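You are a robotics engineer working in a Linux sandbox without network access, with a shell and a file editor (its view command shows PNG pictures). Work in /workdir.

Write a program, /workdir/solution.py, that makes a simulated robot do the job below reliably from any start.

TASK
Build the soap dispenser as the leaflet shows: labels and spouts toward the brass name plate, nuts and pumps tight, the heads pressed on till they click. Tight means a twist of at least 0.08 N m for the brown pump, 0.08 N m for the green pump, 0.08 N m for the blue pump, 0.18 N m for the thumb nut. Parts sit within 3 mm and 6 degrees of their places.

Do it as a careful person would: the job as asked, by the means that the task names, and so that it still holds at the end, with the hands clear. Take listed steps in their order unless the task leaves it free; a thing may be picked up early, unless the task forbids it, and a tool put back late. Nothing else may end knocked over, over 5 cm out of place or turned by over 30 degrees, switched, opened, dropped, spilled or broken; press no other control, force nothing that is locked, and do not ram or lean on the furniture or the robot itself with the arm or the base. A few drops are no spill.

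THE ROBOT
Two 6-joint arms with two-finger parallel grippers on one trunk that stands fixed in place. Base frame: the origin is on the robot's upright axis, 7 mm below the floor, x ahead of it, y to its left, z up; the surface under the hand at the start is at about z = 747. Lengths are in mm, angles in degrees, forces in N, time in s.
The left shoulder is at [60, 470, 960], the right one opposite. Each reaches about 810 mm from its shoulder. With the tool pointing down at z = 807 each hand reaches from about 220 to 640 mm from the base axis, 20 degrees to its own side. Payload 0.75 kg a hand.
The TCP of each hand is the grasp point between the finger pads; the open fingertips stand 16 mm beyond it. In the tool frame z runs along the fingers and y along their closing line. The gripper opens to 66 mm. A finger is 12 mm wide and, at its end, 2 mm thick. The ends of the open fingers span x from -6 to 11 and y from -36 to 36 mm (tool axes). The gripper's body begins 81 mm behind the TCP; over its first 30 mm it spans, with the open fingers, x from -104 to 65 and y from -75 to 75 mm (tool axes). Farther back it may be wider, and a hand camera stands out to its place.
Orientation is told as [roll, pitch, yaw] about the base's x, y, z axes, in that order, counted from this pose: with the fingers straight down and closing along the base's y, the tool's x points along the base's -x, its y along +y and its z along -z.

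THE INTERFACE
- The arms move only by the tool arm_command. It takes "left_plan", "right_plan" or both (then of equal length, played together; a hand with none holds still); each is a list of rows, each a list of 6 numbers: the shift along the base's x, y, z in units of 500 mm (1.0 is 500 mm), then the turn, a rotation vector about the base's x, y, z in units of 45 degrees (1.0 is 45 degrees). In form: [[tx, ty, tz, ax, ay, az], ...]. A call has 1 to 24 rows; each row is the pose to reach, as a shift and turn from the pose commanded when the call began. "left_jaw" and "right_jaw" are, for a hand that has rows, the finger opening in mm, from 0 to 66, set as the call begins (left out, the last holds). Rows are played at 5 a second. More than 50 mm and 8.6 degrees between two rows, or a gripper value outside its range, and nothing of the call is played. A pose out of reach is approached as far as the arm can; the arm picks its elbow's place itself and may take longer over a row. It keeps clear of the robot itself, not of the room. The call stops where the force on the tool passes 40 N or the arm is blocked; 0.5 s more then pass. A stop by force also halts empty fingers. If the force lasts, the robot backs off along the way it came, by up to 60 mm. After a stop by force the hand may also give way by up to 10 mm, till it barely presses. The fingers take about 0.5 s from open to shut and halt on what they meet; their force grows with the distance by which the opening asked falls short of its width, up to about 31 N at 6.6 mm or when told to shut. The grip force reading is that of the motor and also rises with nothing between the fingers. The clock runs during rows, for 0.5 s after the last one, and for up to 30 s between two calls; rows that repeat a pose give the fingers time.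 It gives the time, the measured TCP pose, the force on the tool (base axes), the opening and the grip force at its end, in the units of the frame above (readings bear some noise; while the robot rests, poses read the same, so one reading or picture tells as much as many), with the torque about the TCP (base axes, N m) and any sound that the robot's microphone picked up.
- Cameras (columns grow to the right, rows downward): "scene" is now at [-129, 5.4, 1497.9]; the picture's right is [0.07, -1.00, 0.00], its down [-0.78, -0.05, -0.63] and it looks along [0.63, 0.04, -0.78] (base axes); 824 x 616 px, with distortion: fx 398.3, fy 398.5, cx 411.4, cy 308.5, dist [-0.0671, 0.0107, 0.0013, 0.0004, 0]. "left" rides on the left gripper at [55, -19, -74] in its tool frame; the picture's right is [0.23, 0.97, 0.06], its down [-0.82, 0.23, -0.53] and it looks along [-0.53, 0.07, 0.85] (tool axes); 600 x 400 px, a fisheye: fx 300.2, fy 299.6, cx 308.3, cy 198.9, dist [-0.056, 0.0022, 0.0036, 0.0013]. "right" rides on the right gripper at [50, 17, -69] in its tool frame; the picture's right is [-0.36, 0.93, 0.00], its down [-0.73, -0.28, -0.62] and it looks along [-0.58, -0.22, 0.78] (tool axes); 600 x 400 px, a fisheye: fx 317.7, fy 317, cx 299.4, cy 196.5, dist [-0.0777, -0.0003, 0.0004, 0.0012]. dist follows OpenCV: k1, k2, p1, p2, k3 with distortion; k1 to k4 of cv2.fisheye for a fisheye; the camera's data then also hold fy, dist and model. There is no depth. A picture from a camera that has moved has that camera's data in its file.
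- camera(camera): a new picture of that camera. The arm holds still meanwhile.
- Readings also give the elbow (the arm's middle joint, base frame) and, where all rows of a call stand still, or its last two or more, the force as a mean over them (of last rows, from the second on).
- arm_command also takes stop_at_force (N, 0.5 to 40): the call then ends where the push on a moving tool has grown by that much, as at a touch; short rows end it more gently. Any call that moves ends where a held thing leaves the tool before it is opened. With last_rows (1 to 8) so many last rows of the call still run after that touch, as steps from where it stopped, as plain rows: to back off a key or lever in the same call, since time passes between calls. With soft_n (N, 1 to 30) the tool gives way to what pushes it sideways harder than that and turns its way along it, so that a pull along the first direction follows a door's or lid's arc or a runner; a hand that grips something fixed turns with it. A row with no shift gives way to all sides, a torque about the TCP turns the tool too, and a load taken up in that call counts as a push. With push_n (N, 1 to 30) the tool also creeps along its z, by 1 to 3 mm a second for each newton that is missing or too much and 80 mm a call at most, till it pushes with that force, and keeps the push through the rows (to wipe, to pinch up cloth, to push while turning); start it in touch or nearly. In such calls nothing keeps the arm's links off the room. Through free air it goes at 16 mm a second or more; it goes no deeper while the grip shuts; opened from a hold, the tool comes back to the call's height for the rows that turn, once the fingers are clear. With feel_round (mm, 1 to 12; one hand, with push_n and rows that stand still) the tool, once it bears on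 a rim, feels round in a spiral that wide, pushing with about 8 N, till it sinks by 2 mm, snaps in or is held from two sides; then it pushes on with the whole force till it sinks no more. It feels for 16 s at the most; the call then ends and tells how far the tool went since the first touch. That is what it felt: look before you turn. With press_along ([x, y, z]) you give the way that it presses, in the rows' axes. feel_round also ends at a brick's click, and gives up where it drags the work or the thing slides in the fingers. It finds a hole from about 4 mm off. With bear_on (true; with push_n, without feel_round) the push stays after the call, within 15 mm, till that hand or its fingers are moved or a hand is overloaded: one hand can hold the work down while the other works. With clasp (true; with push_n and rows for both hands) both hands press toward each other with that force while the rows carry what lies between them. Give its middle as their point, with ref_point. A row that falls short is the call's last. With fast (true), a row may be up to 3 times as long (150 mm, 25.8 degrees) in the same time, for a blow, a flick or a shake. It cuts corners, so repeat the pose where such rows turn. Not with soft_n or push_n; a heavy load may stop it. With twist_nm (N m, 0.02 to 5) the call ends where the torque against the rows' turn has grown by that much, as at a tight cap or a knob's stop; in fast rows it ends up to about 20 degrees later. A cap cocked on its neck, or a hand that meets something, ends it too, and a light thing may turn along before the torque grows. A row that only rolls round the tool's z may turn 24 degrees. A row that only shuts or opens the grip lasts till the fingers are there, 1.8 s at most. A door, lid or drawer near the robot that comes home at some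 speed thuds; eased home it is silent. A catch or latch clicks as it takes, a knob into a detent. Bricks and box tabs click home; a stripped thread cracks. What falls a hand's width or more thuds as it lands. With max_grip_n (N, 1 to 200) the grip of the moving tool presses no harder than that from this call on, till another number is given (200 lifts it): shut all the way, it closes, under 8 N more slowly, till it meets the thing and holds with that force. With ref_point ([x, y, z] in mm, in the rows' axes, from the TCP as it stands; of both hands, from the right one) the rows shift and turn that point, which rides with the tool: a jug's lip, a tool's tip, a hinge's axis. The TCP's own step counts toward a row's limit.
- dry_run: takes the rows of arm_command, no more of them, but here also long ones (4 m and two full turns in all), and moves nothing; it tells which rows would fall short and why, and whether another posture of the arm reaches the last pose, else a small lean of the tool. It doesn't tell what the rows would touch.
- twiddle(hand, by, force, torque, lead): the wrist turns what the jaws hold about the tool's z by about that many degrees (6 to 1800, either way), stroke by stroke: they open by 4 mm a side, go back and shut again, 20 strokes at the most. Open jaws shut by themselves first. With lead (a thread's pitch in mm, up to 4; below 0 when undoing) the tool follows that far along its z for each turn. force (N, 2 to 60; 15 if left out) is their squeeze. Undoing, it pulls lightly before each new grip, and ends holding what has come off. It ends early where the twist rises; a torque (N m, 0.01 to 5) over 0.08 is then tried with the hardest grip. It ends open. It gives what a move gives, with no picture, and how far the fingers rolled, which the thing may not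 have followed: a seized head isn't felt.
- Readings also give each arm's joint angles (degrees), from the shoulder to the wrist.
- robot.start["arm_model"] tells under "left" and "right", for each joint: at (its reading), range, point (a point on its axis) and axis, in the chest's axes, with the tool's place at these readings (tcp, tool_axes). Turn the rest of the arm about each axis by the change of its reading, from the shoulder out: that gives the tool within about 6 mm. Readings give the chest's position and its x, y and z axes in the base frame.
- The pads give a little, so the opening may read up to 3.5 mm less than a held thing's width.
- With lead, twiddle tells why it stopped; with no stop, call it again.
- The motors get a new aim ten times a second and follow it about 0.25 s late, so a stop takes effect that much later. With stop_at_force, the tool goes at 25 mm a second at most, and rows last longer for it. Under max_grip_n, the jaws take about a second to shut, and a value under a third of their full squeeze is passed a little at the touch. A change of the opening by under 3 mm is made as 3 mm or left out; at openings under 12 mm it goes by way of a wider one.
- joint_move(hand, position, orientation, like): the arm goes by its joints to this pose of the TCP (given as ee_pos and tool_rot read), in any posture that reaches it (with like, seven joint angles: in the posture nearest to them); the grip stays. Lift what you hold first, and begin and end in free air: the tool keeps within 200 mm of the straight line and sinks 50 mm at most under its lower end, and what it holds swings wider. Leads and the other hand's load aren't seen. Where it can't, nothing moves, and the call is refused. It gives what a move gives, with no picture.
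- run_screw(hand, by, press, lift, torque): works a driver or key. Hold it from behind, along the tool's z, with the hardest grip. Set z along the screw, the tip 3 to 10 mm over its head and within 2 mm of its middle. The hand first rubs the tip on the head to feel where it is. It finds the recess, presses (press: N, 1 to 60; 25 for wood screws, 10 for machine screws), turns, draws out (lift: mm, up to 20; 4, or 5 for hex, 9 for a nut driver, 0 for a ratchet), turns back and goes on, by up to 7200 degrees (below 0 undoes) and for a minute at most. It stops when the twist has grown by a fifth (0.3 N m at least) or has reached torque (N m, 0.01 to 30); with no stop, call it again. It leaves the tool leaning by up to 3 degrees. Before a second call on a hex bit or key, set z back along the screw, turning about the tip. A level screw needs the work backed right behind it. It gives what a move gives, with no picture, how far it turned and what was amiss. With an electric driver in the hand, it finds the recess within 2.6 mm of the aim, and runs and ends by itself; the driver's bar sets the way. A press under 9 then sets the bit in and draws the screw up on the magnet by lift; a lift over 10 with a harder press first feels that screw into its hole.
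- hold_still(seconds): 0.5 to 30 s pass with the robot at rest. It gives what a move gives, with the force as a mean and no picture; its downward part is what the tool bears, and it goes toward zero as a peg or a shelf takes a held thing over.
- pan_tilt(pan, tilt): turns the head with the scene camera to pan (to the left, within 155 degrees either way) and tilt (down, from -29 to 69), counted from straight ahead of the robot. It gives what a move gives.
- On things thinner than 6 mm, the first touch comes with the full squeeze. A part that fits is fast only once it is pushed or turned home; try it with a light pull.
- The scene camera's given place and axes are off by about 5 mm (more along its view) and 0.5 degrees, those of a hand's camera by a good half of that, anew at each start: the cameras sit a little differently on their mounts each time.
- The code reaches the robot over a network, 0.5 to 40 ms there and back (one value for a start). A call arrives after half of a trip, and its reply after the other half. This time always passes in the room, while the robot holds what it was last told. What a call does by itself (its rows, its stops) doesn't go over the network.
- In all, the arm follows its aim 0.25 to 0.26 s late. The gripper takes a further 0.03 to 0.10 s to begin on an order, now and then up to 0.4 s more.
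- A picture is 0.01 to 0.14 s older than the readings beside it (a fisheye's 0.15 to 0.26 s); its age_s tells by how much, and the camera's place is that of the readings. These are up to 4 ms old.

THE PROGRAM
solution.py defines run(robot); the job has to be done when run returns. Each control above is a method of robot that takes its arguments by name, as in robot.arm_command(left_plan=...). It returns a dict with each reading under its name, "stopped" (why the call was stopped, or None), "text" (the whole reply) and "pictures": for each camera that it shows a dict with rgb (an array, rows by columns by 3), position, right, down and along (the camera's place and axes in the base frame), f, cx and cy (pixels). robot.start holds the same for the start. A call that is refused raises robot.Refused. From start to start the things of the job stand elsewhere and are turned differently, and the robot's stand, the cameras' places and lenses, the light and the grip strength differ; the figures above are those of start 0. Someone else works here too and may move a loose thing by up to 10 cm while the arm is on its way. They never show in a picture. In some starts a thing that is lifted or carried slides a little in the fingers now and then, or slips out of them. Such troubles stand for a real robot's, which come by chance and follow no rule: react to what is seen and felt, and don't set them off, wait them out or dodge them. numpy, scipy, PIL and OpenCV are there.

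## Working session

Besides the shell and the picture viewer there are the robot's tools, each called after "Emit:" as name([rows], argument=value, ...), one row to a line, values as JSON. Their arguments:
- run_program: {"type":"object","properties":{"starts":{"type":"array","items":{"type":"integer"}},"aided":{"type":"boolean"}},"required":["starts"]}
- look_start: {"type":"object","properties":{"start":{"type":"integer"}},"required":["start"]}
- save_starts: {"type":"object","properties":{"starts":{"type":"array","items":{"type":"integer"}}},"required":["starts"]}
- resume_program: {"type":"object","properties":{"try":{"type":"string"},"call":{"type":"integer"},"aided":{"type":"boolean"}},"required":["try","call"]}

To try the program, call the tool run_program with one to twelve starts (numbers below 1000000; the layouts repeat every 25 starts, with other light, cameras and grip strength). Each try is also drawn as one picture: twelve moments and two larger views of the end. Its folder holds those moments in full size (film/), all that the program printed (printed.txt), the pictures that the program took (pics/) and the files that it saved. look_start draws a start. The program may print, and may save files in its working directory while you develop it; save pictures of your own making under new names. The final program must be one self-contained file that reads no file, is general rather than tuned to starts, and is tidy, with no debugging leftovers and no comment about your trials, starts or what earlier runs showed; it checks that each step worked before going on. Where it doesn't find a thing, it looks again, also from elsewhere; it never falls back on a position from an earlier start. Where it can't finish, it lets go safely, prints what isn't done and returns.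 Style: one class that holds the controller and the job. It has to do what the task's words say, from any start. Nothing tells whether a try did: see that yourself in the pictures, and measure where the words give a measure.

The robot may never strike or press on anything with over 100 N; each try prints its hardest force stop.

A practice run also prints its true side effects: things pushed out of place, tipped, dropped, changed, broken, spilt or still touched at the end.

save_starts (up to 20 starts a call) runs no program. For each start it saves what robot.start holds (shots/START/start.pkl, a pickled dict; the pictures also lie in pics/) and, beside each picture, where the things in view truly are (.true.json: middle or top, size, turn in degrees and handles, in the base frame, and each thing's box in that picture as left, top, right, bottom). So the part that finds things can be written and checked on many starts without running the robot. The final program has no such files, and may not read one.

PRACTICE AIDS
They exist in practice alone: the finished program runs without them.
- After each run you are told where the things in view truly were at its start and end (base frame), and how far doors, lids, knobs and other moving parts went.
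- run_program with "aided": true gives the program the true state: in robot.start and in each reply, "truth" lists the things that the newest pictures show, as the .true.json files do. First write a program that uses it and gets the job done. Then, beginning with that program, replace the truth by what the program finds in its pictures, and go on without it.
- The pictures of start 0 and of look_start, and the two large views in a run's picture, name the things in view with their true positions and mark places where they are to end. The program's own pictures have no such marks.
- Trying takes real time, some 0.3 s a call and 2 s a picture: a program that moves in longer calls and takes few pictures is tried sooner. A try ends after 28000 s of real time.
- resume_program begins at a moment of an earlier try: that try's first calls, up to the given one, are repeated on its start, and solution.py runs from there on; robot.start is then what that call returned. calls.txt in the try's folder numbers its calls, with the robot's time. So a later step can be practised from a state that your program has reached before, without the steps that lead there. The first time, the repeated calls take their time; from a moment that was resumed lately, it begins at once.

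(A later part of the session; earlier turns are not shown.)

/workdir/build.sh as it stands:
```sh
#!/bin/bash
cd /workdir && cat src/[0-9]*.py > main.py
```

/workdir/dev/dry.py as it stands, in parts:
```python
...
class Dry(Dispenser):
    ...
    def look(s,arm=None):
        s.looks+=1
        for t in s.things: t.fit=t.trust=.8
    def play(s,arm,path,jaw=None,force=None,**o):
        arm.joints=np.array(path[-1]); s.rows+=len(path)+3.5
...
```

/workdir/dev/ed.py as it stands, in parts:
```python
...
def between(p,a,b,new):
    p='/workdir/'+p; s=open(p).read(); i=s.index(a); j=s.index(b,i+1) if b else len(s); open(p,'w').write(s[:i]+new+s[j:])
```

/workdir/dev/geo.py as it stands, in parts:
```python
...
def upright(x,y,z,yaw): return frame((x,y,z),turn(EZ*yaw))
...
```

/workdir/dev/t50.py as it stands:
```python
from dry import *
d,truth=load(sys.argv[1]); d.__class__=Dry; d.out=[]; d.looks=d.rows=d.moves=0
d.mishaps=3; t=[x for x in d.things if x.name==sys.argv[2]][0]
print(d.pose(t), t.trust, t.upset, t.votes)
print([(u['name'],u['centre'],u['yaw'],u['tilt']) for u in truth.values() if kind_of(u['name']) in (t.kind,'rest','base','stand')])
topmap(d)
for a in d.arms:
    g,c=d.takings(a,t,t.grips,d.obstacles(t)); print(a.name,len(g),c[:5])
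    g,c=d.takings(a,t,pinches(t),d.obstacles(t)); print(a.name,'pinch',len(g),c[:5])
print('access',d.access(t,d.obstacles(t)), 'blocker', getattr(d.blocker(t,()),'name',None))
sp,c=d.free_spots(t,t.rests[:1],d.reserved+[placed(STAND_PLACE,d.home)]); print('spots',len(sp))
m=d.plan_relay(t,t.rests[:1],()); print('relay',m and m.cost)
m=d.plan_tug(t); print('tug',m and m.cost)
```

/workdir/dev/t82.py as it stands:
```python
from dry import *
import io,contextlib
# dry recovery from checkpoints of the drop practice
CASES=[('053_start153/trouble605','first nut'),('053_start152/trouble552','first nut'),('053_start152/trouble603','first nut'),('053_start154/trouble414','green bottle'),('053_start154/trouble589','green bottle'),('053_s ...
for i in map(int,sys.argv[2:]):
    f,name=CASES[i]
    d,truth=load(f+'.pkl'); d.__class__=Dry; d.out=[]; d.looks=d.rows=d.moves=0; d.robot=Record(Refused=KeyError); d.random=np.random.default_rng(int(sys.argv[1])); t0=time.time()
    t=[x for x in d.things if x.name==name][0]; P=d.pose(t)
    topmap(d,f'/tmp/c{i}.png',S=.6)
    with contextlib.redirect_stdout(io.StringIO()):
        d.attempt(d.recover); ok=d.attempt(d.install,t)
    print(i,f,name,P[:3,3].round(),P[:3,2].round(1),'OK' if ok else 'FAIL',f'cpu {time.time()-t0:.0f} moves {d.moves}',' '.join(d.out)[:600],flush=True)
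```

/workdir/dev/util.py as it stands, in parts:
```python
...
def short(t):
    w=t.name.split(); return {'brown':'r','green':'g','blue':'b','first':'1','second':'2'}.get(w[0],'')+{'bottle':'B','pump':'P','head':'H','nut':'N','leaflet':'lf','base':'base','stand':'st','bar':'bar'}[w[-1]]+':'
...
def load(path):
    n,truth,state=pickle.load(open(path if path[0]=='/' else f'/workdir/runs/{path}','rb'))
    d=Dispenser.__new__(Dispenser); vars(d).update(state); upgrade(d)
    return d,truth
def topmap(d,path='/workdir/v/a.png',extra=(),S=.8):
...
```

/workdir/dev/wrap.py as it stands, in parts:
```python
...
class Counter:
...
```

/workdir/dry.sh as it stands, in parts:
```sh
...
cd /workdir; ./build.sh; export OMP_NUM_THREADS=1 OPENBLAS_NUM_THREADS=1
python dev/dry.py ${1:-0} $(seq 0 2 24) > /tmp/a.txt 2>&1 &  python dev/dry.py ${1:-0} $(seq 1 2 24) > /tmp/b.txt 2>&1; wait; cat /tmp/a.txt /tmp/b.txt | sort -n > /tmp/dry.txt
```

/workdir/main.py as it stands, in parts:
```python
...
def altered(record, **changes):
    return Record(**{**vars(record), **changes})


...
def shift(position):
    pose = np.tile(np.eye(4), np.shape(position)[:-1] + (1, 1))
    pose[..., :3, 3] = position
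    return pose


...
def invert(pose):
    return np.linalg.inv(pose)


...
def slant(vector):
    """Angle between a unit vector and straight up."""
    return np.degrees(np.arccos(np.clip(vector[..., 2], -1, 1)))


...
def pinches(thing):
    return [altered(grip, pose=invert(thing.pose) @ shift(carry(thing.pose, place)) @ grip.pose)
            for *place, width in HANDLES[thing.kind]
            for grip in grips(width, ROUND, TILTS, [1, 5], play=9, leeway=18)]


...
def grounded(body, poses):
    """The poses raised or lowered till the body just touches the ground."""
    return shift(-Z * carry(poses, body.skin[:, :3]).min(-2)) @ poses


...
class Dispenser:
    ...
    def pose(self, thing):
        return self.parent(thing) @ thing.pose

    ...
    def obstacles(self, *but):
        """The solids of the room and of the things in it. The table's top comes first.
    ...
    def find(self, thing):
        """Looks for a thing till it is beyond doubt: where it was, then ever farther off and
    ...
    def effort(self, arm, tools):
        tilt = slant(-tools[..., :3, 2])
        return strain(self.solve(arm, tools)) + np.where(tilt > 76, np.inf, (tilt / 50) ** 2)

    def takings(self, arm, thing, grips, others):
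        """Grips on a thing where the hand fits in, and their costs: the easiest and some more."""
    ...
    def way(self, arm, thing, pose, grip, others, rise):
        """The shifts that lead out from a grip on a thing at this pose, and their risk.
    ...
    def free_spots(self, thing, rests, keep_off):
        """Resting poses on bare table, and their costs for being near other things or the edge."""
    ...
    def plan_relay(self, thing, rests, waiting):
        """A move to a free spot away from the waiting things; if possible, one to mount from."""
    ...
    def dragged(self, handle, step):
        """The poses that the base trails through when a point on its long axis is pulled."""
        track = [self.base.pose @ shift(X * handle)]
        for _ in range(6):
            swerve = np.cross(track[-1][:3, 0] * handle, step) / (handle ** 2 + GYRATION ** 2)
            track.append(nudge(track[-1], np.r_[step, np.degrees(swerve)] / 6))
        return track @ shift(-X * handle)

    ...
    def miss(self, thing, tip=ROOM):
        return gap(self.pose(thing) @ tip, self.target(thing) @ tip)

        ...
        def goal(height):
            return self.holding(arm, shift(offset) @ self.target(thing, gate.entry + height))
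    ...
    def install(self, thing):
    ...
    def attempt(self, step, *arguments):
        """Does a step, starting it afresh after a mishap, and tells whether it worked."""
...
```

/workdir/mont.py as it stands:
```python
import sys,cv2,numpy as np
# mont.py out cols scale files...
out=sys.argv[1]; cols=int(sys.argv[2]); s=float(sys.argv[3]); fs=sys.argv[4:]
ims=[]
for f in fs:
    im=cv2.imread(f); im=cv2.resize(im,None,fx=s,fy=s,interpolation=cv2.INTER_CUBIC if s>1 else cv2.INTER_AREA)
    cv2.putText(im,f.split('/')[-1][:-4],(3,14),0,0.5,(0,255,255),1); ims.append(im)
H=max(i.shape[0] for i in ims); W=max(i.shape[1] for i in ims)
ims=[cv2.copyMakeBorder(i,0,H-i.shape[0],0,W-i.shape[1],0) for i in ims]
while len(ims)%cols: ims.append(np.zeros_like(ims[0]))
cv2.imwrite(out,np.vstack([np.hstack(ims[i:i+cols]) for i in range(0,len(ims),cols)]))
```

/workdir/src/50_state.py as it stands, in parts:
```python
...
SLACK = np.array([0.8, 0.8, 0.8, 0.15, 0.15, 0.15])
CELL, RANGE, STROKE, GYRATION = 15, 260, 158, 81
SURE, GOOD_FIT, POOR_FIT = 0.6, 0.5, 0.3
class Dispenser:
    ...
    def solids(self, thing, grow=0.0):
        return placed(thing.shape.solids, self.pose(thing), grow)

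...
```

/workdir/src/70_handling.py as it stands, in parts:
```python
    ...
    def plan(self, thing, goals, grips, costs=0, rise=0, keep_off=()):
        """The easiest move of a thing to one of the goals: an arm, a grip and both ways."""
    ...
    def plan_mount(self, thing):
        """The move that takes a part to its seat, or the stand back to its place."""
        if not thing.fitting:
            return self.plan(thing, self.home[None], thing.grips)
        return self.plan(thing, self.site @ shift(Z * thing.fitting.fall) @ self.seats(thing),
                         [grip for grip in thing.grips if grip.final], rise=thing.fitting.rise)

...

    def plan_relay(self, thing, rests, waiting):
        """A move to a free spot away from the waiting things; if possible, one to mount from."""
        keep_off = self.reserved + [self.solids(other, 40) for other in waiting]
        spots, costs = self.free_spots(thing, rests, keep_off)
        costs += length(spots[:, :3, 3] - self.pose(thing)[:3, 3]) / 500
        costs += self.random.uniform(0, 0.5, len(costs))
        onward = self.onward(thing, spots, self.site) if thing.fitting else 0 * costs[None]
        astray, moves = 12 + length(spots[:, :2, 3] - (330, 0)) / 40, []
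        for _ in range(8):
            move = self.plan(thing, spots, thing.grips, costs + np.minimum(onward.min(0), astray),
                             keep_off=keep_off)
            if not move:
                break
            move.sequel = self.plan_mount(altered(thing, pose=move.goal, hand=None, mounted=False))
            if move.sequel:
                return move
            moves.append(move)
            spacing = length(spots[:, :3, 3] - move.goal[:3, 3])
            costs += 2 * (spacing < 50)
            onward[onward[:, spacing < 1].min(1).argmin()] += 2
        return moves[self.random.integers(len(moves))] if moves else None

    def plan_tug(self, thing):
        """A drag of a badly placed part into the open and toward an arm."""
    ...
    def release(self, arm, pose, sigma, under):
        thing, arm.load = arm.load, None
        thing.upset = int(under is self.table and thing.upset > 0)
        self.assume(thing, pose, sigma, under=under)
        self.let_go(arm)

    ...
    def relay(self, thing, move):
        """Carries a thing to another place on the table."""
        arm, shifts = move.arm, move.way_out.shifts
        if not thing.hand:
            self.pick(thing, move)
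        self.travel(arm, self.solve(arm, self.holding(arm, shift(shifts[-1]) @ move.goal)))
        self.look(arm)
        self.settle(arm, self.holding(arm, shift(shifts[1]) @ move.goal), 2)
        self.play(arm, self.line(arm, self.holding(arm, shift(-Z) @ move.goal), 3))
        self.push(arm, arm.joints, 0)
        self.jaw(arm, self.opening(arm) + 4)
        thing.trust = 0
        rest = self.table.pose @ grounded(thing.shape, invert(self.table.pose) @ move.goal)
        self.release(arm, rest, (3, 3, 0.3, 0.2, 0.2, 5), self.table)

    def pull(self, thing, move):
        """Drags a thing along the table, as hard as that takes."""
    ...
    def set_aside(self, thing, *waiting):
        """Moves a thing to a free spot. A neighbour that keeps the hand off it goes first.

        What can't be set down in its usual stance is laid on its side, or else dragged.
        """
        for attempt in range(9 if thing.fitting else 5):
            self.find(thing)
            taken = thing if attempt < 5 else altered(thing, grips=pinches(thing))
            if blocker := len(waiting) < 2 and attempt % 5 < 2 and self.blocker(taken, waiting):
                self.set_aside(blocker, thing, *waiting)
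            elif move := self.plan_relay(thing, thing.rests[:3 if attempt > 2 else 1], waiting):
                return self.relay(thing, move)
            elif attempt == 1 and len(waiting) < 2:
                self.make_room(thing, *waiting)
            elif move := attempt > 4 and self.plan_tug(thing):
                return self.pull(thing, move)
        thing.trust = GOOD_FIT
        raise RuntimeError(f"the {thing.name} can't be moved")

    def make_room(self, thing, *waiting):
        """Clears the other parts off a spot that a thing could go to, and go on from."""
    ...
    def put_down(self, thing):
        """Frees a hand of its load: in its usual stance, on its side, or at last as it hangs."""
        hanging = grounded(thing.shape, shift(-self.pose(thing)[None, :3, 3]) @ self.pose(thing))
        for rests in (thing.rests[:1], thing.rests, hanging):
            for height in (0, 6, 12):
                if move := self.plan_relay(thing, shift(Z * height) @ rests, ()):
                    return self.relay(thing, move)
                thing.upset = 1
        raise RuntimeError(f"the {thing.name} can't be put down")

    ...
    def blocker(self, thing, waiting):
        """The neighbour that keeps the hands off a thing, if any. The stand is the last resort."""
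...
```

```bash
cd /workdir; cat /tmp/a.txt /tmp/b.txt | sort -n; cat drop.sh; cat dev/drop*.py | head -70
```

```text
0 053_start153/trouble605 first nut [536. 419. 745.] [ 0.  0. -1.] FAIL cpu 301 moves 45 1N:l4.5 1N:l4.5 1N:l4.3 1N:l4.2 1N:l4.5 TROUBLE(no grip brings the first nut to its place) 1N:l4.3 1N:l4.5 1N:l4.3 1N:l4.6 1N:l4.3 TROUBLE(no grip brings the first nut to its place) 1N:l4.6 1N:l4.3 1N:l4.3 1N:l4.5 1N:l4.6 TROUBLE(no grip brings the first nut to its place) 1N:l4.3 1N:l5.0 1N:l4.5 1N:l4.8 1N:l5.1 TROUBLE(no grip brings the first nut to its place) 1N:l4.6 1N:l4.8 1N:l4.6 1N:l4.3 1N:l5.4 TROUBLE(no grip brings the first nut to its place) 1N:l4.4 1N:l4.7 1N:l4.4 1N:l4.6 1N:l4.6 TROUBLE(no grip brings the first nut to its place) 1N:l4.8 1N:l4.4 1N:l4.7 1N:l5.1 1N:l5.0 TROUBLE(no gri
1 053_start152/trouble552 first nut [321.  19. 752.] [-0.2  0.2 -1. ] FAIL cpu 44 moves 9 TROUBLE(the right hand has come down on something) 1N:r5.9 TROUBLE(the right hand has come down on something) 1N:r6.1 TROUBLE(the right hand has come down on something) 1N:r6.5 TROUBLE(the right hand has come down on something) 1N:r7.4 TROUBLE(the right hand has come down on something) 1N:r6.5 TROUBLE(the right hand has come down on something) 1N:r7.7 TROUBLE(the right hand has come down on something) rP:r12.1 TROUBLE(the right hand has come down on something) rH:r3.0 TROUBLE(the right hand has come down on something) rH:r2.9 TROUBLE(the right hand has come down on something)
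2 053_start152/trouble603 first nut [ 289. -113.  749.] [ 0.1  0.  -1. ] FAIL cpu 39 moves 9 TROUBLE(the right hand has come down on something) 1N:r4.5 TROUBLE(the right hand has come down on something) 1N:r4.7 TROUBLE(the right hand has come down on something) 1N:r4.8 TROUBLE(the right hand has come down on something) 1N:r4.4 TROUBLE(the right hand has come down on something) gP:r4.2 TROUBLE(the right hand has come down on something) 1N:r4.4 TROUBLE(the right hand has come down on something) 1N:r4.5 TROUBLE(the right hand has come down on something) rH:r2.4 TROUBLE(the right hand has come down on something) 1N:r4.5 TROUBLE(the right hand has come down on something)
3 053_start154/trouble414 green bottle [480.  -1. 770.] [ 0.9 -0.4 -0. ] FAIL cpu 182 moves 45 gB:l13.6 gB:l13.0 gB:l13.6 gB:l13.0 gB:l13.7 TROUBLE(no grip brings the green bottle to its place) gB:l13.3 gB:l13.6 gB:r13.3 gB:r13.8 gB:r13.0 TROUBLE(no grip brings the green bottle to its place) gB:r11.9 gB:r12.1 gB:r11.8 gB:r12.4 gB:r12.1 TROUBLE(no grip brings the green bottle to its place) gB:r12.1 gB:r12.3 gB:r12.6 gB:r12.7 gB:r11.9 TROUBLE(no grip brings the green bottle to its place) gB:r11.6 gB:r12.2 gB:r12.8 gB:r12.8 gB:r10.9 TROUBLE(no grip brings the green bottle to its place) gB:r12.2 gB:r12.4 gB:r12.6 gB:r12.9 gB:r12.6 TROUBLE(no grip brings the green bottle to its place) gB:r10
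4 053_start154/trouble589 green bottle [359. -30. 770.] [ 0.9 -0.5 -0. ] FAIL cpu 60 moves 16 TROUBLE(the green bottle can't be moved) TROUBLE(the green bottle can't be moved) TROUBLE(the green bottle can't be moved) TROUBLE(the green bottle can't be moved) TROUBLE(the green bottle can't be moved) TROUBLE(the green bottle can't be moved) TROUBLE(the green bottle can't be moved) st:r4.1 gB:r5.8 bP:r6.4 rH:r2.7 gH:r6.8 gB:r2.2 rP:r6.2 gB:r1.7 gB:r1.8 rH:r2.2 gB:r1.8 TROUBLE(no grip brings the green bottle to its place) gB:r1.8 gB:r1.8 gB:r1.9 gB:r1.9 gB:r2.1 TROUBLE(no grip brings the green bottle to its place)
5 053_start154/trouble1660 blue head [ 342. -201.  765.] [ 0.  0. -1.] FAIL cpu 271 moves 45 bH:r3.4 bH:r3.7 bH:r3.2 bH:r3.6 bH:r3.5 TROUBLE(no grip brings the blue head to its place) bH:r3.6 bH:r3.7 bH:r3.5 bH:r3.7 bH:r3.8 TROUBLE(no grip brings the blue head to its place) bH:r4.6 bH:r4.2 bH:r3.4 bH:r3.5 bH:r3.7 TROUBLE(no grip brings the blue head to its place) bH:r4.7 bH:r3.4 bH:r4.5 bH:r3.6 bH:r3.9 TROUBLE(no grip brings the blue head to its place) bH:r4.7 bH:r4.8 bH:r4.8 bH:r3.3 bH:r4.1 TROUBLE(no grip brings the blue head to its place) bH:r3.4 bH:r4.6 bH:r3.5 bH:r3.9 bH:r4.6 TROUBLE(no grip brings the blue head to its place) bH:r3.8 bH:r4.8 bH:r3.4 bH:r3.7 bH:r4.1 TROUBLE(no gri
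7 053_start156/trouble1485 blue pump [501.  50. 754.] [-0.9  0.5 -0. ] OK cpu 6 moves 5 bP:l11.0 rH:r3.3 bH:r3.8 bP:r4.4 bP:r3.4
#!/bin/bash
cd /workdir; ./build.sh; export OMP_NUM_THREADS=1 OPENBLAS_NUM_THREADS=1; cd dev
python drop.py $1 $2 $(seq 0 2 ${3:-24}) > /tmp/a.txt 2>&1 &  python drop.py $1 $2 $(seq 1 2 ${3:-24}) > /tmp/b.txt 2>&1; wait; cat /tmp/a.txt /tmp/b.txt | sort -n > /tmp/$1.txt
awk '{k=$3" "$4; n[k]++; if(/FAIL/) f[k]++} END{for(k in n) print k, f[k]+0"/"n[k]}' /tmp/$1.txt | sort
from dry import *
import io,contextlib,copy
# drop.py mode kinds layouts.. : can a part be mounted from a random place and rest?
mode,kinds=sys.argv[1],sys.argv[2].split(',')
for i in map(int,sys.argv[3:]):
    f=f'/tmp/states{i}.pkl'
    if not os.path.exists(f):
        d=surveyed(i); d.__class__=Dry; d.out=[]; d.looks=d.rows=d.moves=0; d.robot=Record(Refused=KeyError); S={}
        for t in [d.base]+d.bottles: t.votes[0]+=1000
        d.attempt(d.place_base)
        for p in d.parts: S[p.name]=pickle.dumps(vars(d)); d.attempt(d.install,p)
        pickle.dump(S,open(f,'wb'))
    S=pickle.load(open(f,'rb'))
    for j,name in enumerate(S):
        if kind_of(name) not in kinds: continue
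        d=Dry.__new__(Dry); vars(d).update(pickle.loads(S[name])); upgrade(d); d.out=[]; d.moves=0; rnd=np.random.default_rng(100*i+j)
        t=[t for t in d.parts if t.name==name][0]; others=d.obstacles(t)[1:]; edge=d.table_edge()
        for _ in range(999):
            k=rnd.integers(len(t.rests)) if mode=='drop' else 0
            if mode=='drop': P=d.table.pose@shift((d.base.pose[:3,3]+rnd.normal(0,110,3))*(1,1,0))@turn(Z,rnd.uniform(0,360))@t.rests[k]
            else: P=nudge(t.pose,np.r_[turn(Z,rnd.uniform(0,360))[:3,0]*rnd.uniform(30,100),0,0,rnd.uniform(-30,30)])
            pts=hull(t,P)[:,:3]
            if clearance(others,pts).min()>1 and clearance(edge,pts).max()<0 and pts[:,0].min()>170: break
        t.pose=P; t0=time.time()
        with contextlib.redirect_stdout(io.StringIO()):
            for d.mishaps in range(2):
                try: d.install(t); break
                except (RuntimeError,ValueError) as e: d.out.append(str(e))
        print(i,name,k,P[:2,3].round(),int(heading(P[:3,2])),'OK' if t.done else 'FAIL',d.moves,f'cpu {time.time()-t0:.0f}',' '.join(d.out)[:120],flush=True)
```

```bash
cd /workdir; kill -- -$(cat /tmp/bash_jobs.1000/2e23a4a99be8/pid) 2>/dev/null; ./e <<'E'
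sub('dev/dry.py','''        for t in s.things: t.fit=t.trust=.8
''','''        for t in s.things: t.fit=t.trust=.8; t.votes[0]=1e5
        s.reading['left_force']=s.reading['right_force']=[0,0,0]
''')
sub('dev/t82.py','''        d.attempt(d.recover); ok=d.attempt(d.install,t)
''','''        d.look(); d.attempt(d.recover)
        for d.mishaps in range(3):
            try: d.install(t); break
            except (RuntimeError,ValueError) as e: d.out.append(str(e)[:8])
        ok=t.done
''')
E
export OMP_NUM_THREADS=1; (python dev/t82.py 0 0 2 4 6 > /tmp/a.txt 2>&1 & python dev/t82.py 0 1 3 5 7 >/tmp/b.txt 2>&1; wait); cat /tmp/a.txt /tmp/b.txt | sort -n; python mont.py v/a.png 2 0.8 /tmp/c3.png /tmp/c4.png /tmp/c5.png /tmp/c6.png; grep -n -A8 'def make_head' src/20_shapes.py; grep -n "LOWEST\b.*=\|HIGHEST.*=" src/10_geometry.py
```

```text
0 053_start153/trouble605 first nut [536. 419. 745.] [ 0.  0. -1.] FAIL cpu 92 moves 15 1N:l4.5 1N:l4.5 1N:l4.3 1N:l4.2 1N:l4.5 no grip  1N:l4.3 1N:l4.5 1N:l4.3 1N:l4.6 1N:l4.3 no grip  1N:l4.6 1N:l4.3 1N:l4.3 1N:l4.5 1N:l4.6 no grip 
1 053_start152/trouble552 first nut [321.  19. 752.] [-0.2  0.2 -1. ] FAIL cpu 88 moves 15 1N:r5.9 1N:r4.8 1N:r4.6 1N:r4.7 1N:r4.4 no grip  1N:r4.4 1N:r4.8 1N:r4.4 1N:r4.4 1N:r4.5 no grip  1N:r4.6 1N:r4.8 1N:r4.6 1N:r4.9 1N:r4.2 no grip 
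2 053_start152/trouble603 first nut [ 289. -113.  749.] [ 0.1  0.  -1. ] FAIL cpu 84 moves 15 1N:r4.5 1N:r4.2 1N:r4.4 1N:r4.1 1N:r4.2 no grip  1N:r4.2 1N:r4.3 1N:r4.4 1N:r4.4 1N:r4.2 no grip  1N:r4.7 1N:r4.4 1N:r4.6 1N:r4.5 1N:r4.4 no grip 
3 053_start154/trouble414 green bottle [480.  -1. 770.] [ 0.9 -0.4 -0. ] FAIL cpu 63 moves 15 gB:l13.6 gB:l13.0 gB:l13.6 gB:l13.0 gB:l13.7 no grip  gB:l13.3 gB:l13.6 gB:r13.3 gB:r13.8 gB:r13.0 no grip  gB:r11.9 gB:r12.1 gB:r11.8 gB:r12.4 gB:r12.1 no grip 
4 053_start154/trouble589 green bottle [359. -30. 770.] [ 0.9 -0.5 -0. ] FAIL cpu 20 moves 0 the gree the gree the gree
5 053_start154/trouble1660 blue head [ 342. -201.  765.] [ 0.  0. -1.] FAIL cpu 90 moves 15 bH:r3.4 bH:r3.7 bH:r3.2 bH:r3.6 bH:r3.5 no grip  bH:r3.6 bH:r3.7 bH:r3.5 bH:r3.7 bH:r3.8 no grip  bH:r4.6 bH:r4.2 bH:r3.4 bH:r3.5 bH:r3.7 no grip 
6 053_start159/trouble1269 brown head [246.  77. 763.] [-0. -0. -1.] FAIL cpu 113 moves 15 rH:l3.8 rH:l3.3 rH:l2.9 rH:l3.2 rH:l3.0 no grip  rH:l2.9 rH:l3.2 rH:l3.0 rH:l3.2 rH:l3.2 no grip  rH:l3.8 rH:l3.0 rH:l3.8 rH:r4.1 rH:l3.9 no grip 
7 053_start156/trouble1485 blue pump [501.  50. 754.] [-0.9  0.5 -0. ] OK cpu 6 moves 5 bP:l11.0 rH:r3.3 bH:r3.8 bP:r4.4 bP:r3.4
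209:def make_head(paint):
210-    return join(knob(0.6, 20, 12.5, 1.8, 0, paint), bore(4.3),
211-                block((-3.9, -35.8, 12.3), (3.9, -11.5, 19.7), paint, 1.5, SILHOUETTE))
212-
213-
214-def make_nut():
215-    return join(knob(1.2, 16, 13, 1.5, 0.3, BRASS), bore(3.3))
216-
217-
106:LOWEST = np.array([-120, -50, 17, -165, 16, -165])
107:HIGHEST = np.array([120, 80, 148, 165, 119, 165])
```

View /workdir/v/a.png

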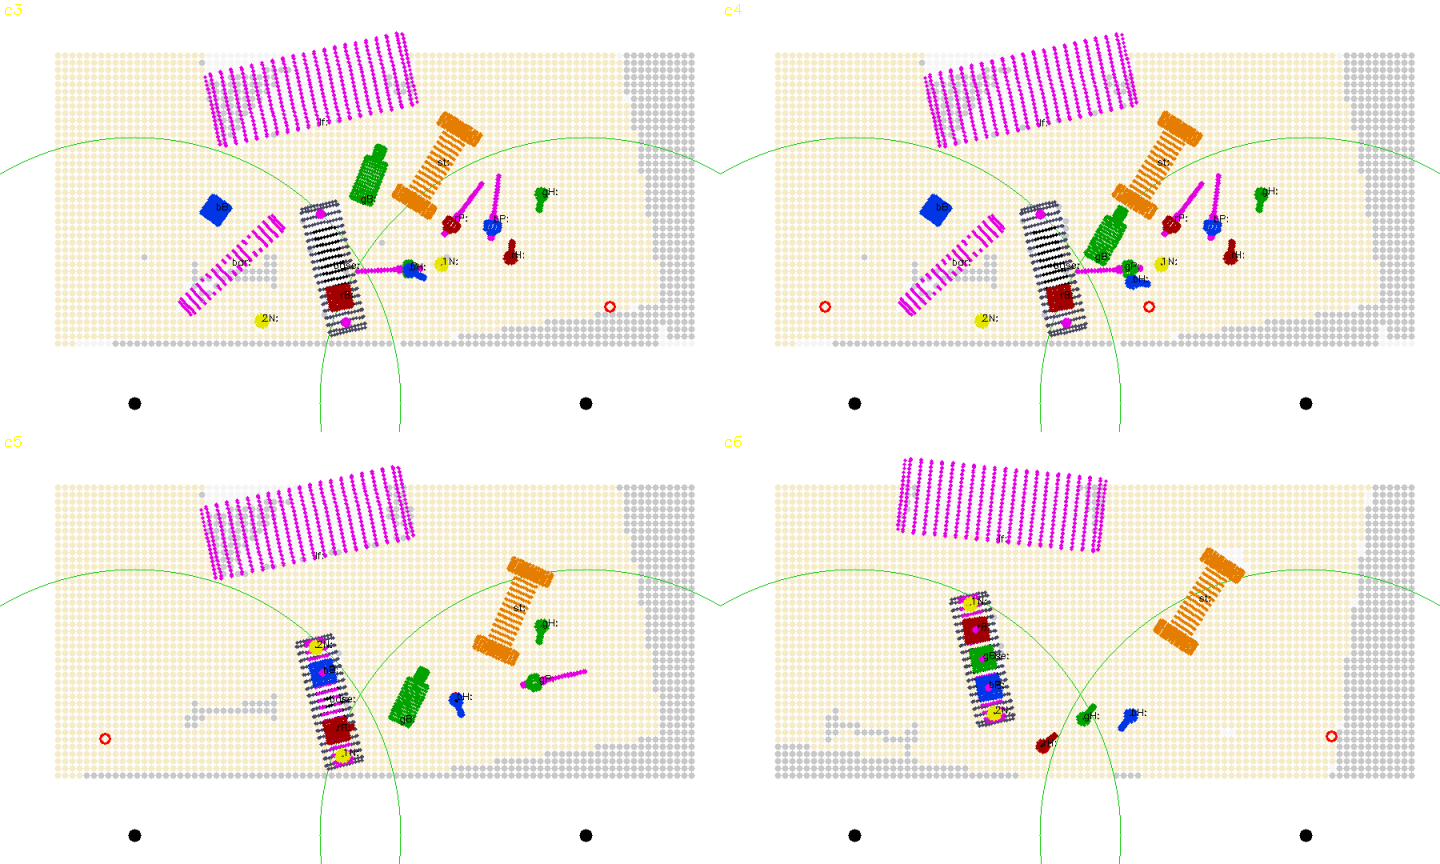

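```bash
cd /workdir; cat > dev/t83.py <<'E'
from dry import *
from collections import Counter
d,truth=load(sys.argv[1]+'.pkl'); d.__class__=Dry; d.out=[]; d.looks=d.rows=d.moves=0; d.look()
d.mishaps=1; t=[x for x in d.things if x.name==sys.argv[2]][0]
print(d.pose(t), t.upset, t.mounted, 'bar', d.bar.mounted and d.miss(d.bar))
O=d.obstacles(t)
for a in d.arms:
    g,c=d.takings(a,t,t.grips,O); print(a.name,len(g),c[:3],Counter((x.width,int(round(slant(-x.pose[:3,2])*np.sign(x.pose[2,0])))) for x in g))
    for k in range(len(t.rests)):
        sp,cs=d.free_spots(t,t.rests[k:k+1],d.reserved)
        if len(g):
            E=d.effort(a,sp[:,None]@np.array([x.pose for x in g])); r,cc=np.nonzero(np.isfinite(E)); idx=np.random.permutation(len(r))[:150]
            ok=[(g[cc[i]].width,int(round(slant(-g[cc[i]].pose[:3,2])*np.sign(g[cc[i]].pose[2,0]))),round(E[r[i],cc[i]])) for i in idx if d.way(a,t,sp[r[i]],g[cc[i]],O,0)]
            print('  rest',k,len(sp),'reachable',len(r),'min',E.min(),'ok of 150:',len(ok),Counter(ok))
for k in (1,3):
    m=d.plan_relay(t,t.rests[:k],()); print('relay',k,m and (m.cost,m.goal[:3,2],m.sequel and m.sequel.cost))
E
export OMP_NUM_THREADS=1; python dev/t83.py 053_start153/trouble605 'first nut' > /tmp/a.txt & python dev/t83.py 053_start154/trouble1660 'blue head'; wait; cat /tmp/a.txt; python dev/t83.py 053_start152/trouble603 'first nut'
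```

```text
[[  -0.32    0.95    0.02  341.82]
 [   0.95    0.32    0.   -200.71]
 [  -0.      0.02   -1.    764.63]
 [   0.      0.      0.      1.  ]] 1 False bar [-0.74  0.83 -0.41 -0.14  0.13 -0.1 ]
left 0 [] Counter()
right 28 [0.53 0.61 0.66] Counter({(25, 153): 10, (25, 144): 9, (25, -153): 5, (25, 135): 2, (25, -144): 2})
  rest 0 1118 reachable 0 min inf ok of 150: 0 Counter()
  rest 1 1095 reachable 2570 min 1.855585992744763 ok of 150: 0 Counter()
  rest 2 1141 reachable 2489 min 1.8415371797357563 ok of 150: 0 Counter()
  rest 3 1096 reachable 9117 min 0.29901288941534804 ok of 150: 102 Counter({(25, 153, 1): 41, (25, 144, 1): 29, (25, 144, 2): 5, (25, -153, 0): 5, (25, -144, 1): 5, (25, 153, 2): 4, (25, -153, 1): 4, (25, 153, 0): 2, (25, -153, 2): 2, (25, 144, 3): 1, (25, 153, 3): 1, (25, 135, 3): 1, (25, -153, 3): 1, (25, 135, 1): 1})
relay 1 None
relay 3 None
[[  1.    -0.05   0.02 535.51]
 [ -0.05  -1.     0.01 419.12]
 [  0.02  -0.01  -1.   744.54]
 [  0.     0.     0.     1.  ]] 1 False bar [-0.01  0.74 -0.51  0.05  0.02 -0.58]
left 80 [0.96 0.98 1.02] Counter({(26, 153): 25, (26, -153): 22, (26, -144): 14, (26, 144): 14, (26, 135): 5})
  rest 0 1024 reachable 0 min inf ok of 150: 0 Counter()
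  rest 1 1027 reachable 1923 min 1.8180386944559295 ok of 150: 0 Counter()
right 0 [] Counter()
relay 1 None
relay 3 None
[[  -0.6     0.79    0.1   288.91]
 [   0.8     0.6     0.04 -113.22]
 [  -0.03    0.1    -0.99  749.39]
 [   0.      0.      0.      1.  ]] 1 False bar [-1.28  1.09 -0.33 -0.37 -0.03  0.12]
left 0 [] Counter()
right 3 [2.05 2.42 2.63] Counter({(26, 153): 2, (26, -153): 1})
  rest 0 1241 reachable 0 min inf ok of 150: 0 Counter()
  rest 1 1240 reachable 0 min inf ok of 150: 0 Counter()
relay 1 None
relay 3 None
```

```bash
cd /workdir; export OMP_NUM_THREADS=1; python dev/t83.py 053_start154/trouble414 'green bottle' > /tmp/a.txt & python dev/t83.py 053_start154/trouble589 'green bottle'; wait; cat /tmp/a.txt;  python dev/t50.py 053_start154/trouble589.pkl 'green bottle' | tail -8;  python dev/t50.py 053_start154/trouble414.pkl 'green bottle' | tail -8
```

```text
[[  0.49   0.01   0.87 359.04]
 [  0.87  -0.01  -0.49 -30.28]
 [  0.01   1.    -0.01 769.52]
 [  0.     0.     0.     1.  ]] 1 False bar False
left 5 [1.4  1.52 1.91] Counter({(46, -117): 2, (46, -126): 2, (46, -108): 1})
  rest 0 941 reachable 0 min inf ok of 150: 0 Counter()
  rest 1 561 reachable 0 min inf ok of 150: 0 Counter()
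right 10 [0.58 0.96 1.05] Counter({(46, -99): 2, (46, -117): 2, (46, -108): 2, (46, -90): 2, (46, -126): 2})
  rest 0 956 reachable 0 min inf ok of 150: 0 Counter()
  rest 1 554 reachable 0 min inf ok of 150: 0 Counter()
relay 1 None
relay 3 None
[[  0.36   0.01   0.93 479.95]
 [  0.93  -0.02  -0.36  -1.36]
 [  0.01   1.    -0.01 769.58]
 [  0.     0.     0.     1.  ]] 1 False bar False
left 1 [2.71] Counter({(46, 126): 1})
  rest 0 958 reachable 0 min inf ok of 150: 0 Counter()
  rest 1 526 reachable 0 min inf ok of 150: 0 Counter()
right 0 [] Counter()
relay 1 None
relay 3 None
left 5 [2.05 2.67 2.72 3.2  4.03]
left pinch 26 [0.8  1.   1.13 1.17 1.29]
right 10 [0.17 0.48 1.04 1.23 2.4 ]
right pinch 74 [0.1  0.37 0.44 0.47 0.6 ]
access 1.848871829664617 blocker None
spots 1013
relay None
tug None
left 1 [3.5]
left pinch 17 [1.37 1.49 2.   2.26 2.36]
right 0 []
right pinch 17 [0.88 1.67 1.71 1.76 1.85]
access 5.034978858171457 blocker None
spots 1013
relay None
tug 14.340116850511054
```

```bash
cd /workdir; ./e <<'E'
p='src/70_handling.py'
sub(p,'''        """A move to a free spot away from the waiting things; if possible, one to mount from."""
        keep_off = self.reserved + [self.solids(other, 40) for other in waiting]
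''','''        """A move to a free spot away from the waiting things; if possible, one to go on from."""
        keep_off = self.reserved + [self.solids(other, 40) for other in waiting]
''')
sub(p,'''            move.sequel = self.plan_mount(altered(thing, pose=move.goal, hand=None, mounted=False))
''','''            arrived = altered(thing, pose=self.landing(thing, move.goal), hand=None, mounted=False)
            move.sequel = self.plan_mount(arrived) or self.plan_righting(arrived, keep_off)
''')
sub(p,'''    def plan_relay(self, thing, rests, waiting):
''','''    def landing(self, thing, pose):
        return self.table.pose @ grounded(thing.shape, invert(self.table.pose) @ pose)

    def stances(self, thing):
        """The ways to set a thing down, the best first: as usual, on its side, or just as it is."""
        kept = grounded(thing.shape, shift(-self.pose(thing)[None, :3, 3]) @ self.pose(thing))
        return thing.rests[:1], thing.rests[:3], kept

    def plan_righting(self, thing, keep_off):
        """A move that brings a fallen thing a quarter turn nearer to upright."""
        rests = shift(Z * HOVER) @ thing.rests[thing.rests[:, 2, 2] > thing.pose[2, 2] + 0.5]
        return len(rests) and self.plan(thing, self.free_spots(thing, rests, keep_off)[0],
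                                        thing.grips)

    def plan_relay(self, thing, rests, waiting):
''')
sub(p,'''        rest = self.table.pose @ grounded(thing.shape, invert(self.table.pose) @ move.goal)
        self.release(arm, rest, (3, 3, 0.3, 0.2, 0.2, 5), self.table)
''','''        self.release(arm, self.landing(thing, move.goal), (3, 3, 0.3, 0.2, 0.2, 5), self.table)
''')
between(p,'''        What can't be set down in its usual stance is laid on its side, or else dragged.''','''        thing.trust = GOOD_FIT
''','''        A fallen thing is let go a little above the table, which leaves the hand room to lean.
        What can't be set down in any stance is dragged.
        """
        for attempt, stance in enumerate((0, 0, 0, 1, 1, 2, 2, 2, 2) if thing.fitting else [0] * 5):
            self.find(thing)
            taken = thing if attempt < 6 else altered(thing, grips=pinches(thing))
            rests = shift(Z * HOVER * bool(thing.upset and attempt)) @ self.stances(thing)[stance]
            if blocker := len(waiting) < 2 and attempt % 6 < 2 and self.blocker(taken, waiting):
                self.set_aside(blocker, thing, *waiting)
            elif move := self.plan_relay(thing, rests, waiting):
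                return self.relay(thing, move)
            elif attempt == 1 and len(waiting) < 2:
                self.make_room(thing, *waiting)
            elif move := attempt > 5 and self.plan_tug(thing):
                return self.pull(thing, move)
''')
between(p,'''        """Frees a hand of its load: in its usual''','''                if move := self.plan_relay(thing, shift(Z * height)''','''        """Frees a hand of its load, in the best stance that it can."""
        for rests in self.stances(thing):
            for height in (0, HOVER, 2 * HOVER):
''')
sub('src/50_state.py','CELL, RANGE, STROKE, GYRATION = 15, 260, 158, 81','CELL, RANGE, STROKE, GYRATION, HOVER = 15, 260, 158, 81, 6')
sub('dev/drop.py','''@t.rests[k]
''','''@t.rests[k]@t.twins[w:=rnd.integers(len(t.twins))]; t.upset=1; k=f'{k}{w*(t.kind=="nut" and not k)}'
''')
E
./build.sh; export OMP_NUM_THREADS=1; (python dev/t82.py 0 0 2 4 6 > /tmp/a.txt 2>&1 & python dev/t82.py 0 1 3 5 7 >/tmp/b.txt 2>&1; wait); cat /tmp/a.txt /tmp/b.txt | sort -n
```

```text
0 053_start153/trouble605 first nut [536. 419. 745.] [ 0.  0. -1.] OK cpu 14 moves 3 1N:l9.1 1N:l5.5 1N:l0.7
1 053_start152/trouble552 first nut [321.  19. 752.] [-0.2  0.2 -1. ] OK cpu 69 moves 6 1N:r20.7 1N:r17.5 1N:r18.6 1N:r20.1 1N:r7.4 no grip  1N:r4.6
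2 053_start152/trouble603 first nut [ 289. -113.  749.] [ 0.1  0.  -1. ] OK cpu 13 moves 3 1N:r17.8 1N:l8.4 1N:l3.7
3 053_start154/trouble414 green bottle [480.  -1. 770.] [ 0.9 -0.4 -0. ] OK cpu 6 moves 3 gB:l29.9 gB:l3.5 gB:l0.8
4 053_start154/trouble589 green bottle [359. -30. 770.] [ 0.9 -0.5 -0. ] OK cpu 7 moves 6 gB:r22.0 rP:r5.0 bP:r4.5 rH:r2.4 gB:r4.4 gB:r1.2
5 053_start154/trouble1660 blue head [ 342. -201.  765.] [ 0.  0. -1.] OK cpu 22 moves 5 bH:r20.4 bH:r21.7 bH:l8.7 bH:l6.0 bH:l0.6
6 053_start159/trouble1269 brown head [246.  77. 763.] [-0. -0. -1.] OK cpu 16 moves 4 rH:r16.1 rH:l13.2 rH:l6.2 rH:l0.6
7 053_start156/trouble1485 blue pump [501.  50. 754.] [-0.9  0.5 -0. ] OK cpu 7 moves 5 bP:l11.1 rH:r3.1 bH:r3.7 bP:r4.3 bP:r4.0
```

```bash
cd /workdir; rm -f /tmp/states*.pkl; time timeout 570 ./drop.sh drop nut,head 9; cut -c1-200 /tmp/drop.txt | awk '$0 ~ /FAIL/ || $0 ~ /OK [4-9]/ || $0 ~ /OK 1[0-9]/'
```

```text
head 00 0/6
head 10 2/8
head 20 0/8
head 30 0/8
nut 00 0/2
nut 01 1/8
nut 10 0/10
4 second nut 01 [597. -58.] 127 OK 5 cpu 17 st:r3.3 2N:r19.5 2N:l7.6 2N:l3.8 2N:l0.9
5 blue head 30 [281.  56.] -151 OK 5 cpu 21 bH:l11.1 bH:l24.5 bH:l24.5 bH:r8.5 bH:r0.9
5 brown head 30 [477.  38.] -13 OK 4 cpu 21 rH:l21.5 rH:l26.1 rH:l6.5 rH:l0.6
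5 green head 10 [254. -58.] 2 FAIL 0 cpu 18 the green head can't be moved the green head can't be moved
6 first nut 10 [449.  28.] -130 OK 4 cpu 9 1N:r10.0 rP:l6.1 1N:r6.0 1N:r1.3
6 green head 10 [506. 158.] 55 FAIL 0 cpu 17 the green head can't be moved the green head can't be moved
7 blue head 30 [422.  37.] -167 OK 6 cpu 44 bH:l20.4 bH:l18.8 bH:l20.1 bH:l10.3 bH:l6.8 no grip brings the blue head to its place bH:l2.0
7 brown head 20 [ 380. -253.] 75 OK 4 cpu 7 rH:r9.9 gH:r2.0 rH:r6.7 rH:r0.6
7 green head 10 [ 301. -220.] -14 OK 4 cpu 8 gH:r10.0 bH:r1.8 gH:r6.1 gH:r0.6
7 second nut 10 [499. -60.] 160 OK 4 cpu 7 2N:r9.7 gH:r2.1 2N:r6.4 2N:r0.9
8 second nut 01 [554. 128.] -17 FAIL 0 cpu 14 the second nut can't be moved the second nut can't be moved
9 blue head 20 [235. 203.] -123 OK 4 cpu 13 bH:l13.7 bH:l10.3 bH:l5.8 bH:l0.7
9 green head 30 [227. 216.] -172 OK 5 cpu 33 gH:l18.6 gH:r19.6 gH:l12.1 gH:l5.8 gH:l0.6
real	6m18.180s
user	9m46.242s
sys	0m47.685s
```

```bash
cd /workdir; time timeout 570 ./drop.sh drop bottle,pump 15; cut -c1-220 /tmp/drop.txt | awk '$0 ~ /FAIL/ || $0 ~ /OK [6-9]/ || $0 ~ /OK 1[0-9]/'
```

```text
bottle 00 1/32
bottle 10 3/16
grip brings 0/1
pump 00 2/48
0 blue bottle 10 [577. -74.] 37 FAIL 0 cpu 25 the blue bottle can't be moved the blue bottle can't be moved
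3 blue pump 00 [607. 291.] -178 FAIL 0 cpu 47 the blue pump can't be moved the blue pump can't be moved
4 green bottle 10 [372.  -7.] 16 FAIL 0 cpu 13 the green bottle can't be moved the green bottle can't be moved
7 green bottle 10 [403. -23.] 20 OK 6 cpu 15 gB:r25.7 gB:r22.0 gH:r3.7 bH:r4.0 gB:r4.8 gB:r0.7
8 brown pump 00 [605.  61.] 157 FAIL 0 cpu 25 the brown pump can't be moved the brown pump can't be moved
12 blue bottle 10 [430.  29.] 21 FAIL 0 cpu 13 the blue bottle can't be moved the blue bottle can't be moved
14 brown bottle 00 [754. 174.] 0 FAIL 0 cpu 12 the brown bottle can't be moved the brown bottle can't be moved
real	3m27.089s
user	6m7.999s
sys	0m23.550s
```

```bash
cd /workdir; ./e <<'E'
sub('dev/drop.py','''        t.pose=P; t0=time.time()
''','''        t.pose=P; t0=time.time(); snap=pickle.dumps((0,{},vars(d)))
''')
sub('dev/drop.py','''        print(i,name,k''','''        if not t.done: open(f'/tmp/f{i}_{short(t)[:-1]}.pkl','wb').write(snap); topmap(d,f'/tmp/f{i}_{short(t)[:-1]}.png',S=.6)
        print(i,name,k''')
sub('dev/drop.py','''k=rnd.integers(len(t.rests)) if mode=='drop' else 0''','''k=max(rnd.integers(len(t.rests)),t.kind=='bottle')+0 if mode=='drop' else 0''')
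E
rm -f /tmp/f*_*.p??; time timeout 570 ./drop.sh drop bottle 15; cut -c1-220 /tmp/drop.txt | awk '$0 ~ /FAIL/ || $0 ~ /OK [6-9]/ || $0 ~ /OK 1[0-9]/'; python mont.py v/a.png 2 0.8 /tmp/f*_*.png
```

```text
bottle 10 5/48
0 blue bottle 10 [577. -74.] 37 FAIL 0 cpu 24 the blue bottle can't be moved the blue bottle can't be moved
4 brown bottle 10 [465.  10.] 34 FAIL 0 cpu 13 the brown bottle can't be moved the brown bottle can't be moved
6 green bottle 10 [559. 184.] -5 FAIL 0 cpu 14 the green bottle can't be moved the green bottle can't be moved
7 green bottle 10 [403. -23.] 20 OK 6 cpu 16 gB:r25.7 gB:r22.0 gH:r3.7 bH:r4.0 gB:r4.8 gB:r0.7
12 blue bottle 10 [430.  29.] 21 FAIL 0 cpu 12 the blue bottle can't be moved the blue bottle can't be moved
14 brown bottle 10 [754. 174.] 95 FAIL 0 cpu 8 the brown bottle can't be moved the brown bottle can't be moved
real	1m52.391s
user	2m36.049s
sys	0m18.625s
```

View /workdir/v/a.png

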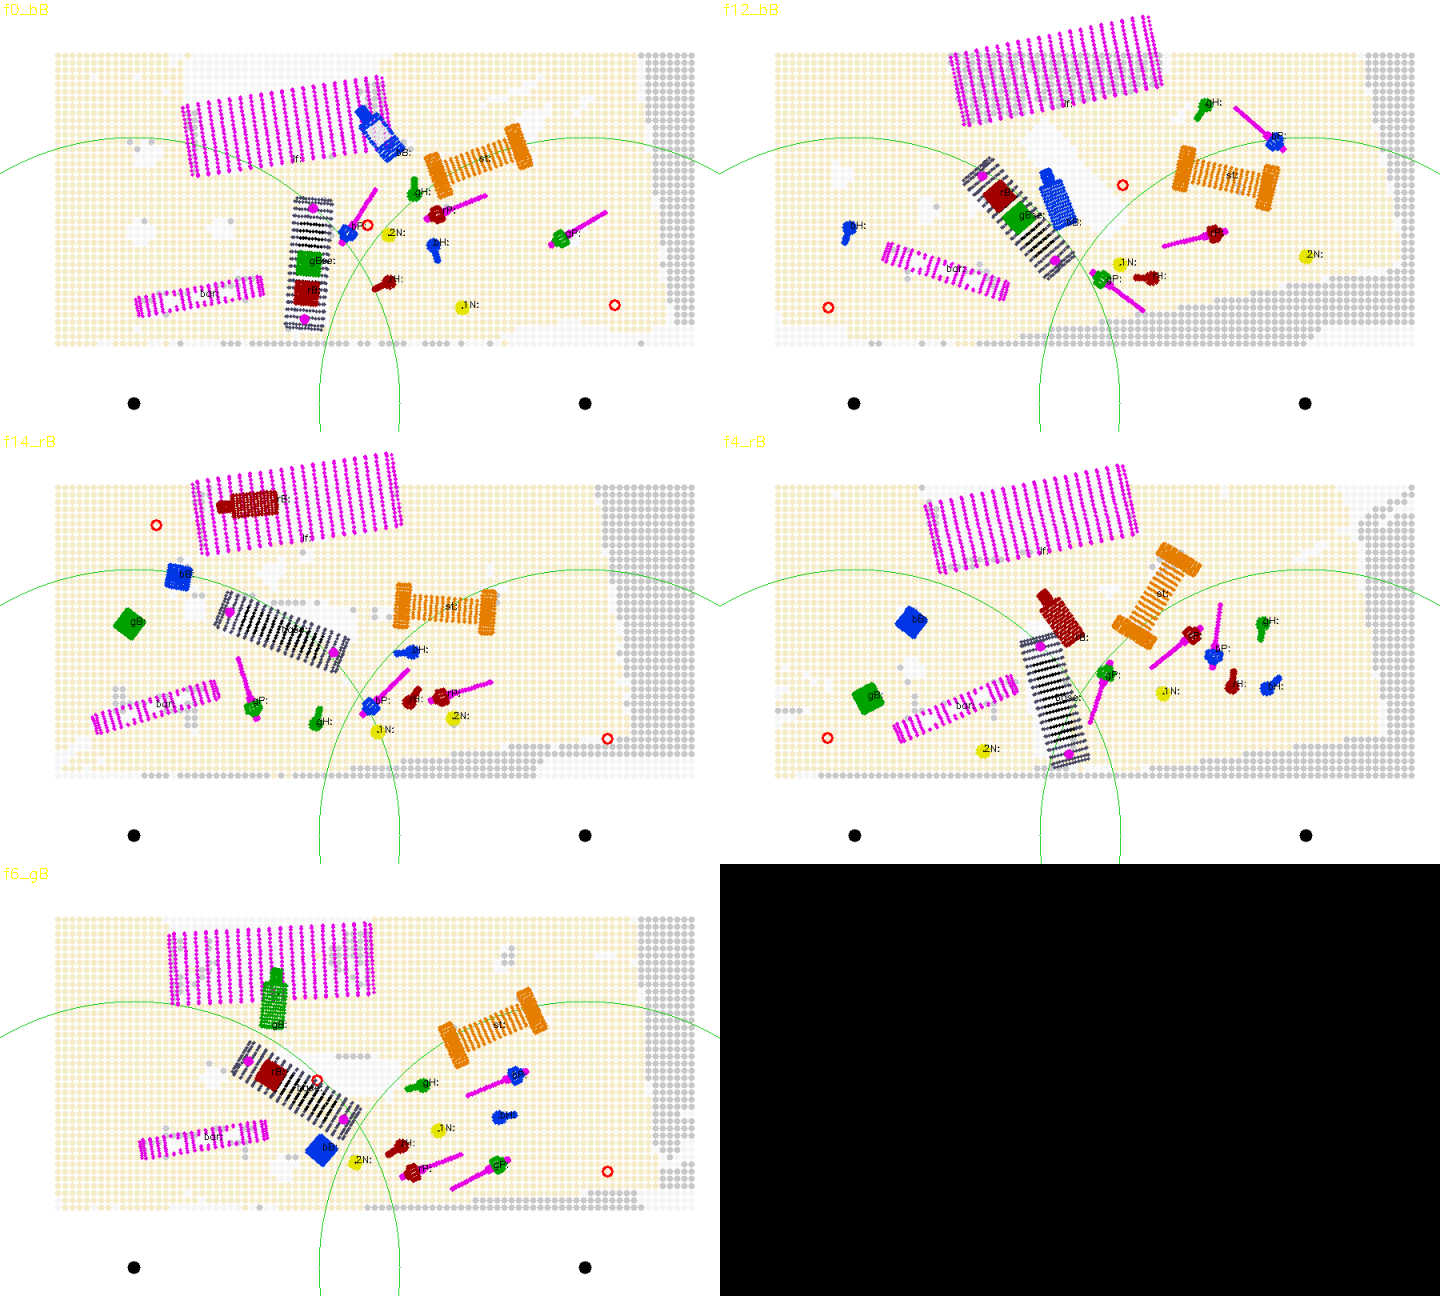

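```bash
cd /workdir; cat dev/moves.py | head -30; grep -h "^Trouble" runs/04[3-9]*/dev.txt runs/054*/printed.txt runs/045*/printed.txt 2>/dev/null | sed -E 's/(brown|green|blue|first|second|left|right) //g' | cut -c1-70 | sort | uniq -c | sort -rn
```

```text
from util import *
# moves.py run name : truth changes over time
log=pickle.load(open(f'/workdir/runs/{sys.argv[1]}/log.pkl','rb')); last={}
a,b=(map(int,sys.argv[3:5]) if len(sys.argv)>3 else (0,1e9))
for n,nm,k,o in log:
    if nm!='camera' or not a<=n<=b: continue
    for t in o.get('truth',[]):
        if sys.argv[2] in t['name']:
            v=(tuple(int(x) for x in t['centre']),int(t['yaw']),t['tilt'])
            if v not in last.setdefault(t['name'],[])[-2:]: print(n,t['name'][:6],*v,end=' | '); last[t['name']].append(v)
print()
     87 Trouble: practice drop
     35 Trouble: the lock bar can't be moved
     26 Trouble: the head can't be moved
     21 Trouble: no grip brings the nut to its place
     16 Trouble: the pump can't be moved
     16 Trouble: the head is nowhere to be seen
     16 Trouble: the bottle can't be moved
     15 Trouble: the nut can't be moved
     15 Trouble: the hand has come down on something
     13 Trouble: the head isn't where it was
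     12 Trouble: the grip missed the lock bar
     11 Trouble: the pump isn't where it was
     10 Trouble: the hand can't reach its goal
     10 Trouble: no grip brings the head to its place
      9 Trouble: the head didn't click
      8 Trouble: the nut has slid in the fingers
      7 Trouble: the nut isn't where it was
      7 Trouble: the arm was stopped: stopped in row 5 (hand): the held thing 
      6 Trouble: the lock bar isn't where it was
      4 Trouble: the grip missed the nut
      3 Trouble: the head has slid in the fingers
      3 Trouble: the grip missed the pump
      3 Trouble: the arm was stopped: stopped in row 3 (hand): the held thing 
      3 Trouble: the arm was stopped: None
      2 Trouble: the lock bar won't go in
      2 Trouble: the lock bar has slid in the fingers
      2 Trouble: the bottle isn't where it was
      2 Trouble: the arm was stopped: stopped in row 9 (hand): the held thing 
      2 Trouble: the arm was stopped: stopped in row 6 (hand): the held thing 
      2 Trouble: the arm was stopped: stopped in row 4 (hand): the held thing 
      2 Trouble: the arm was stopped: stopped in row 2 (hand): the force on th
      2 Trouble: the arm was stopped: stopped in row 11 (hand): the held thing
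      1 Trouble: the pump is nowhere to be seen
      1 Trouble: the nut won't go in
      1 Trouble: the lock bar doesn't sit in its place
      1 Trouble: the arm was stopped: stopped in row 8 (hand): the held thing 
      1 Trouble: the arm was stopped: stopped in row 5 (hand): the force on th
      1 Trouble: the arm was stopped: stopped in row 3 (hand): the force on th
      1 Trouble: the arm was stopped: stopped in row 2 (hand): the held thing 
      1 Trouble: the arm was stopped: stopped in row 12 (hand): the held thing
      1 Trouble: something has come in the way to the nut
      1 Trouble: no grip brings the bottle to its place
```

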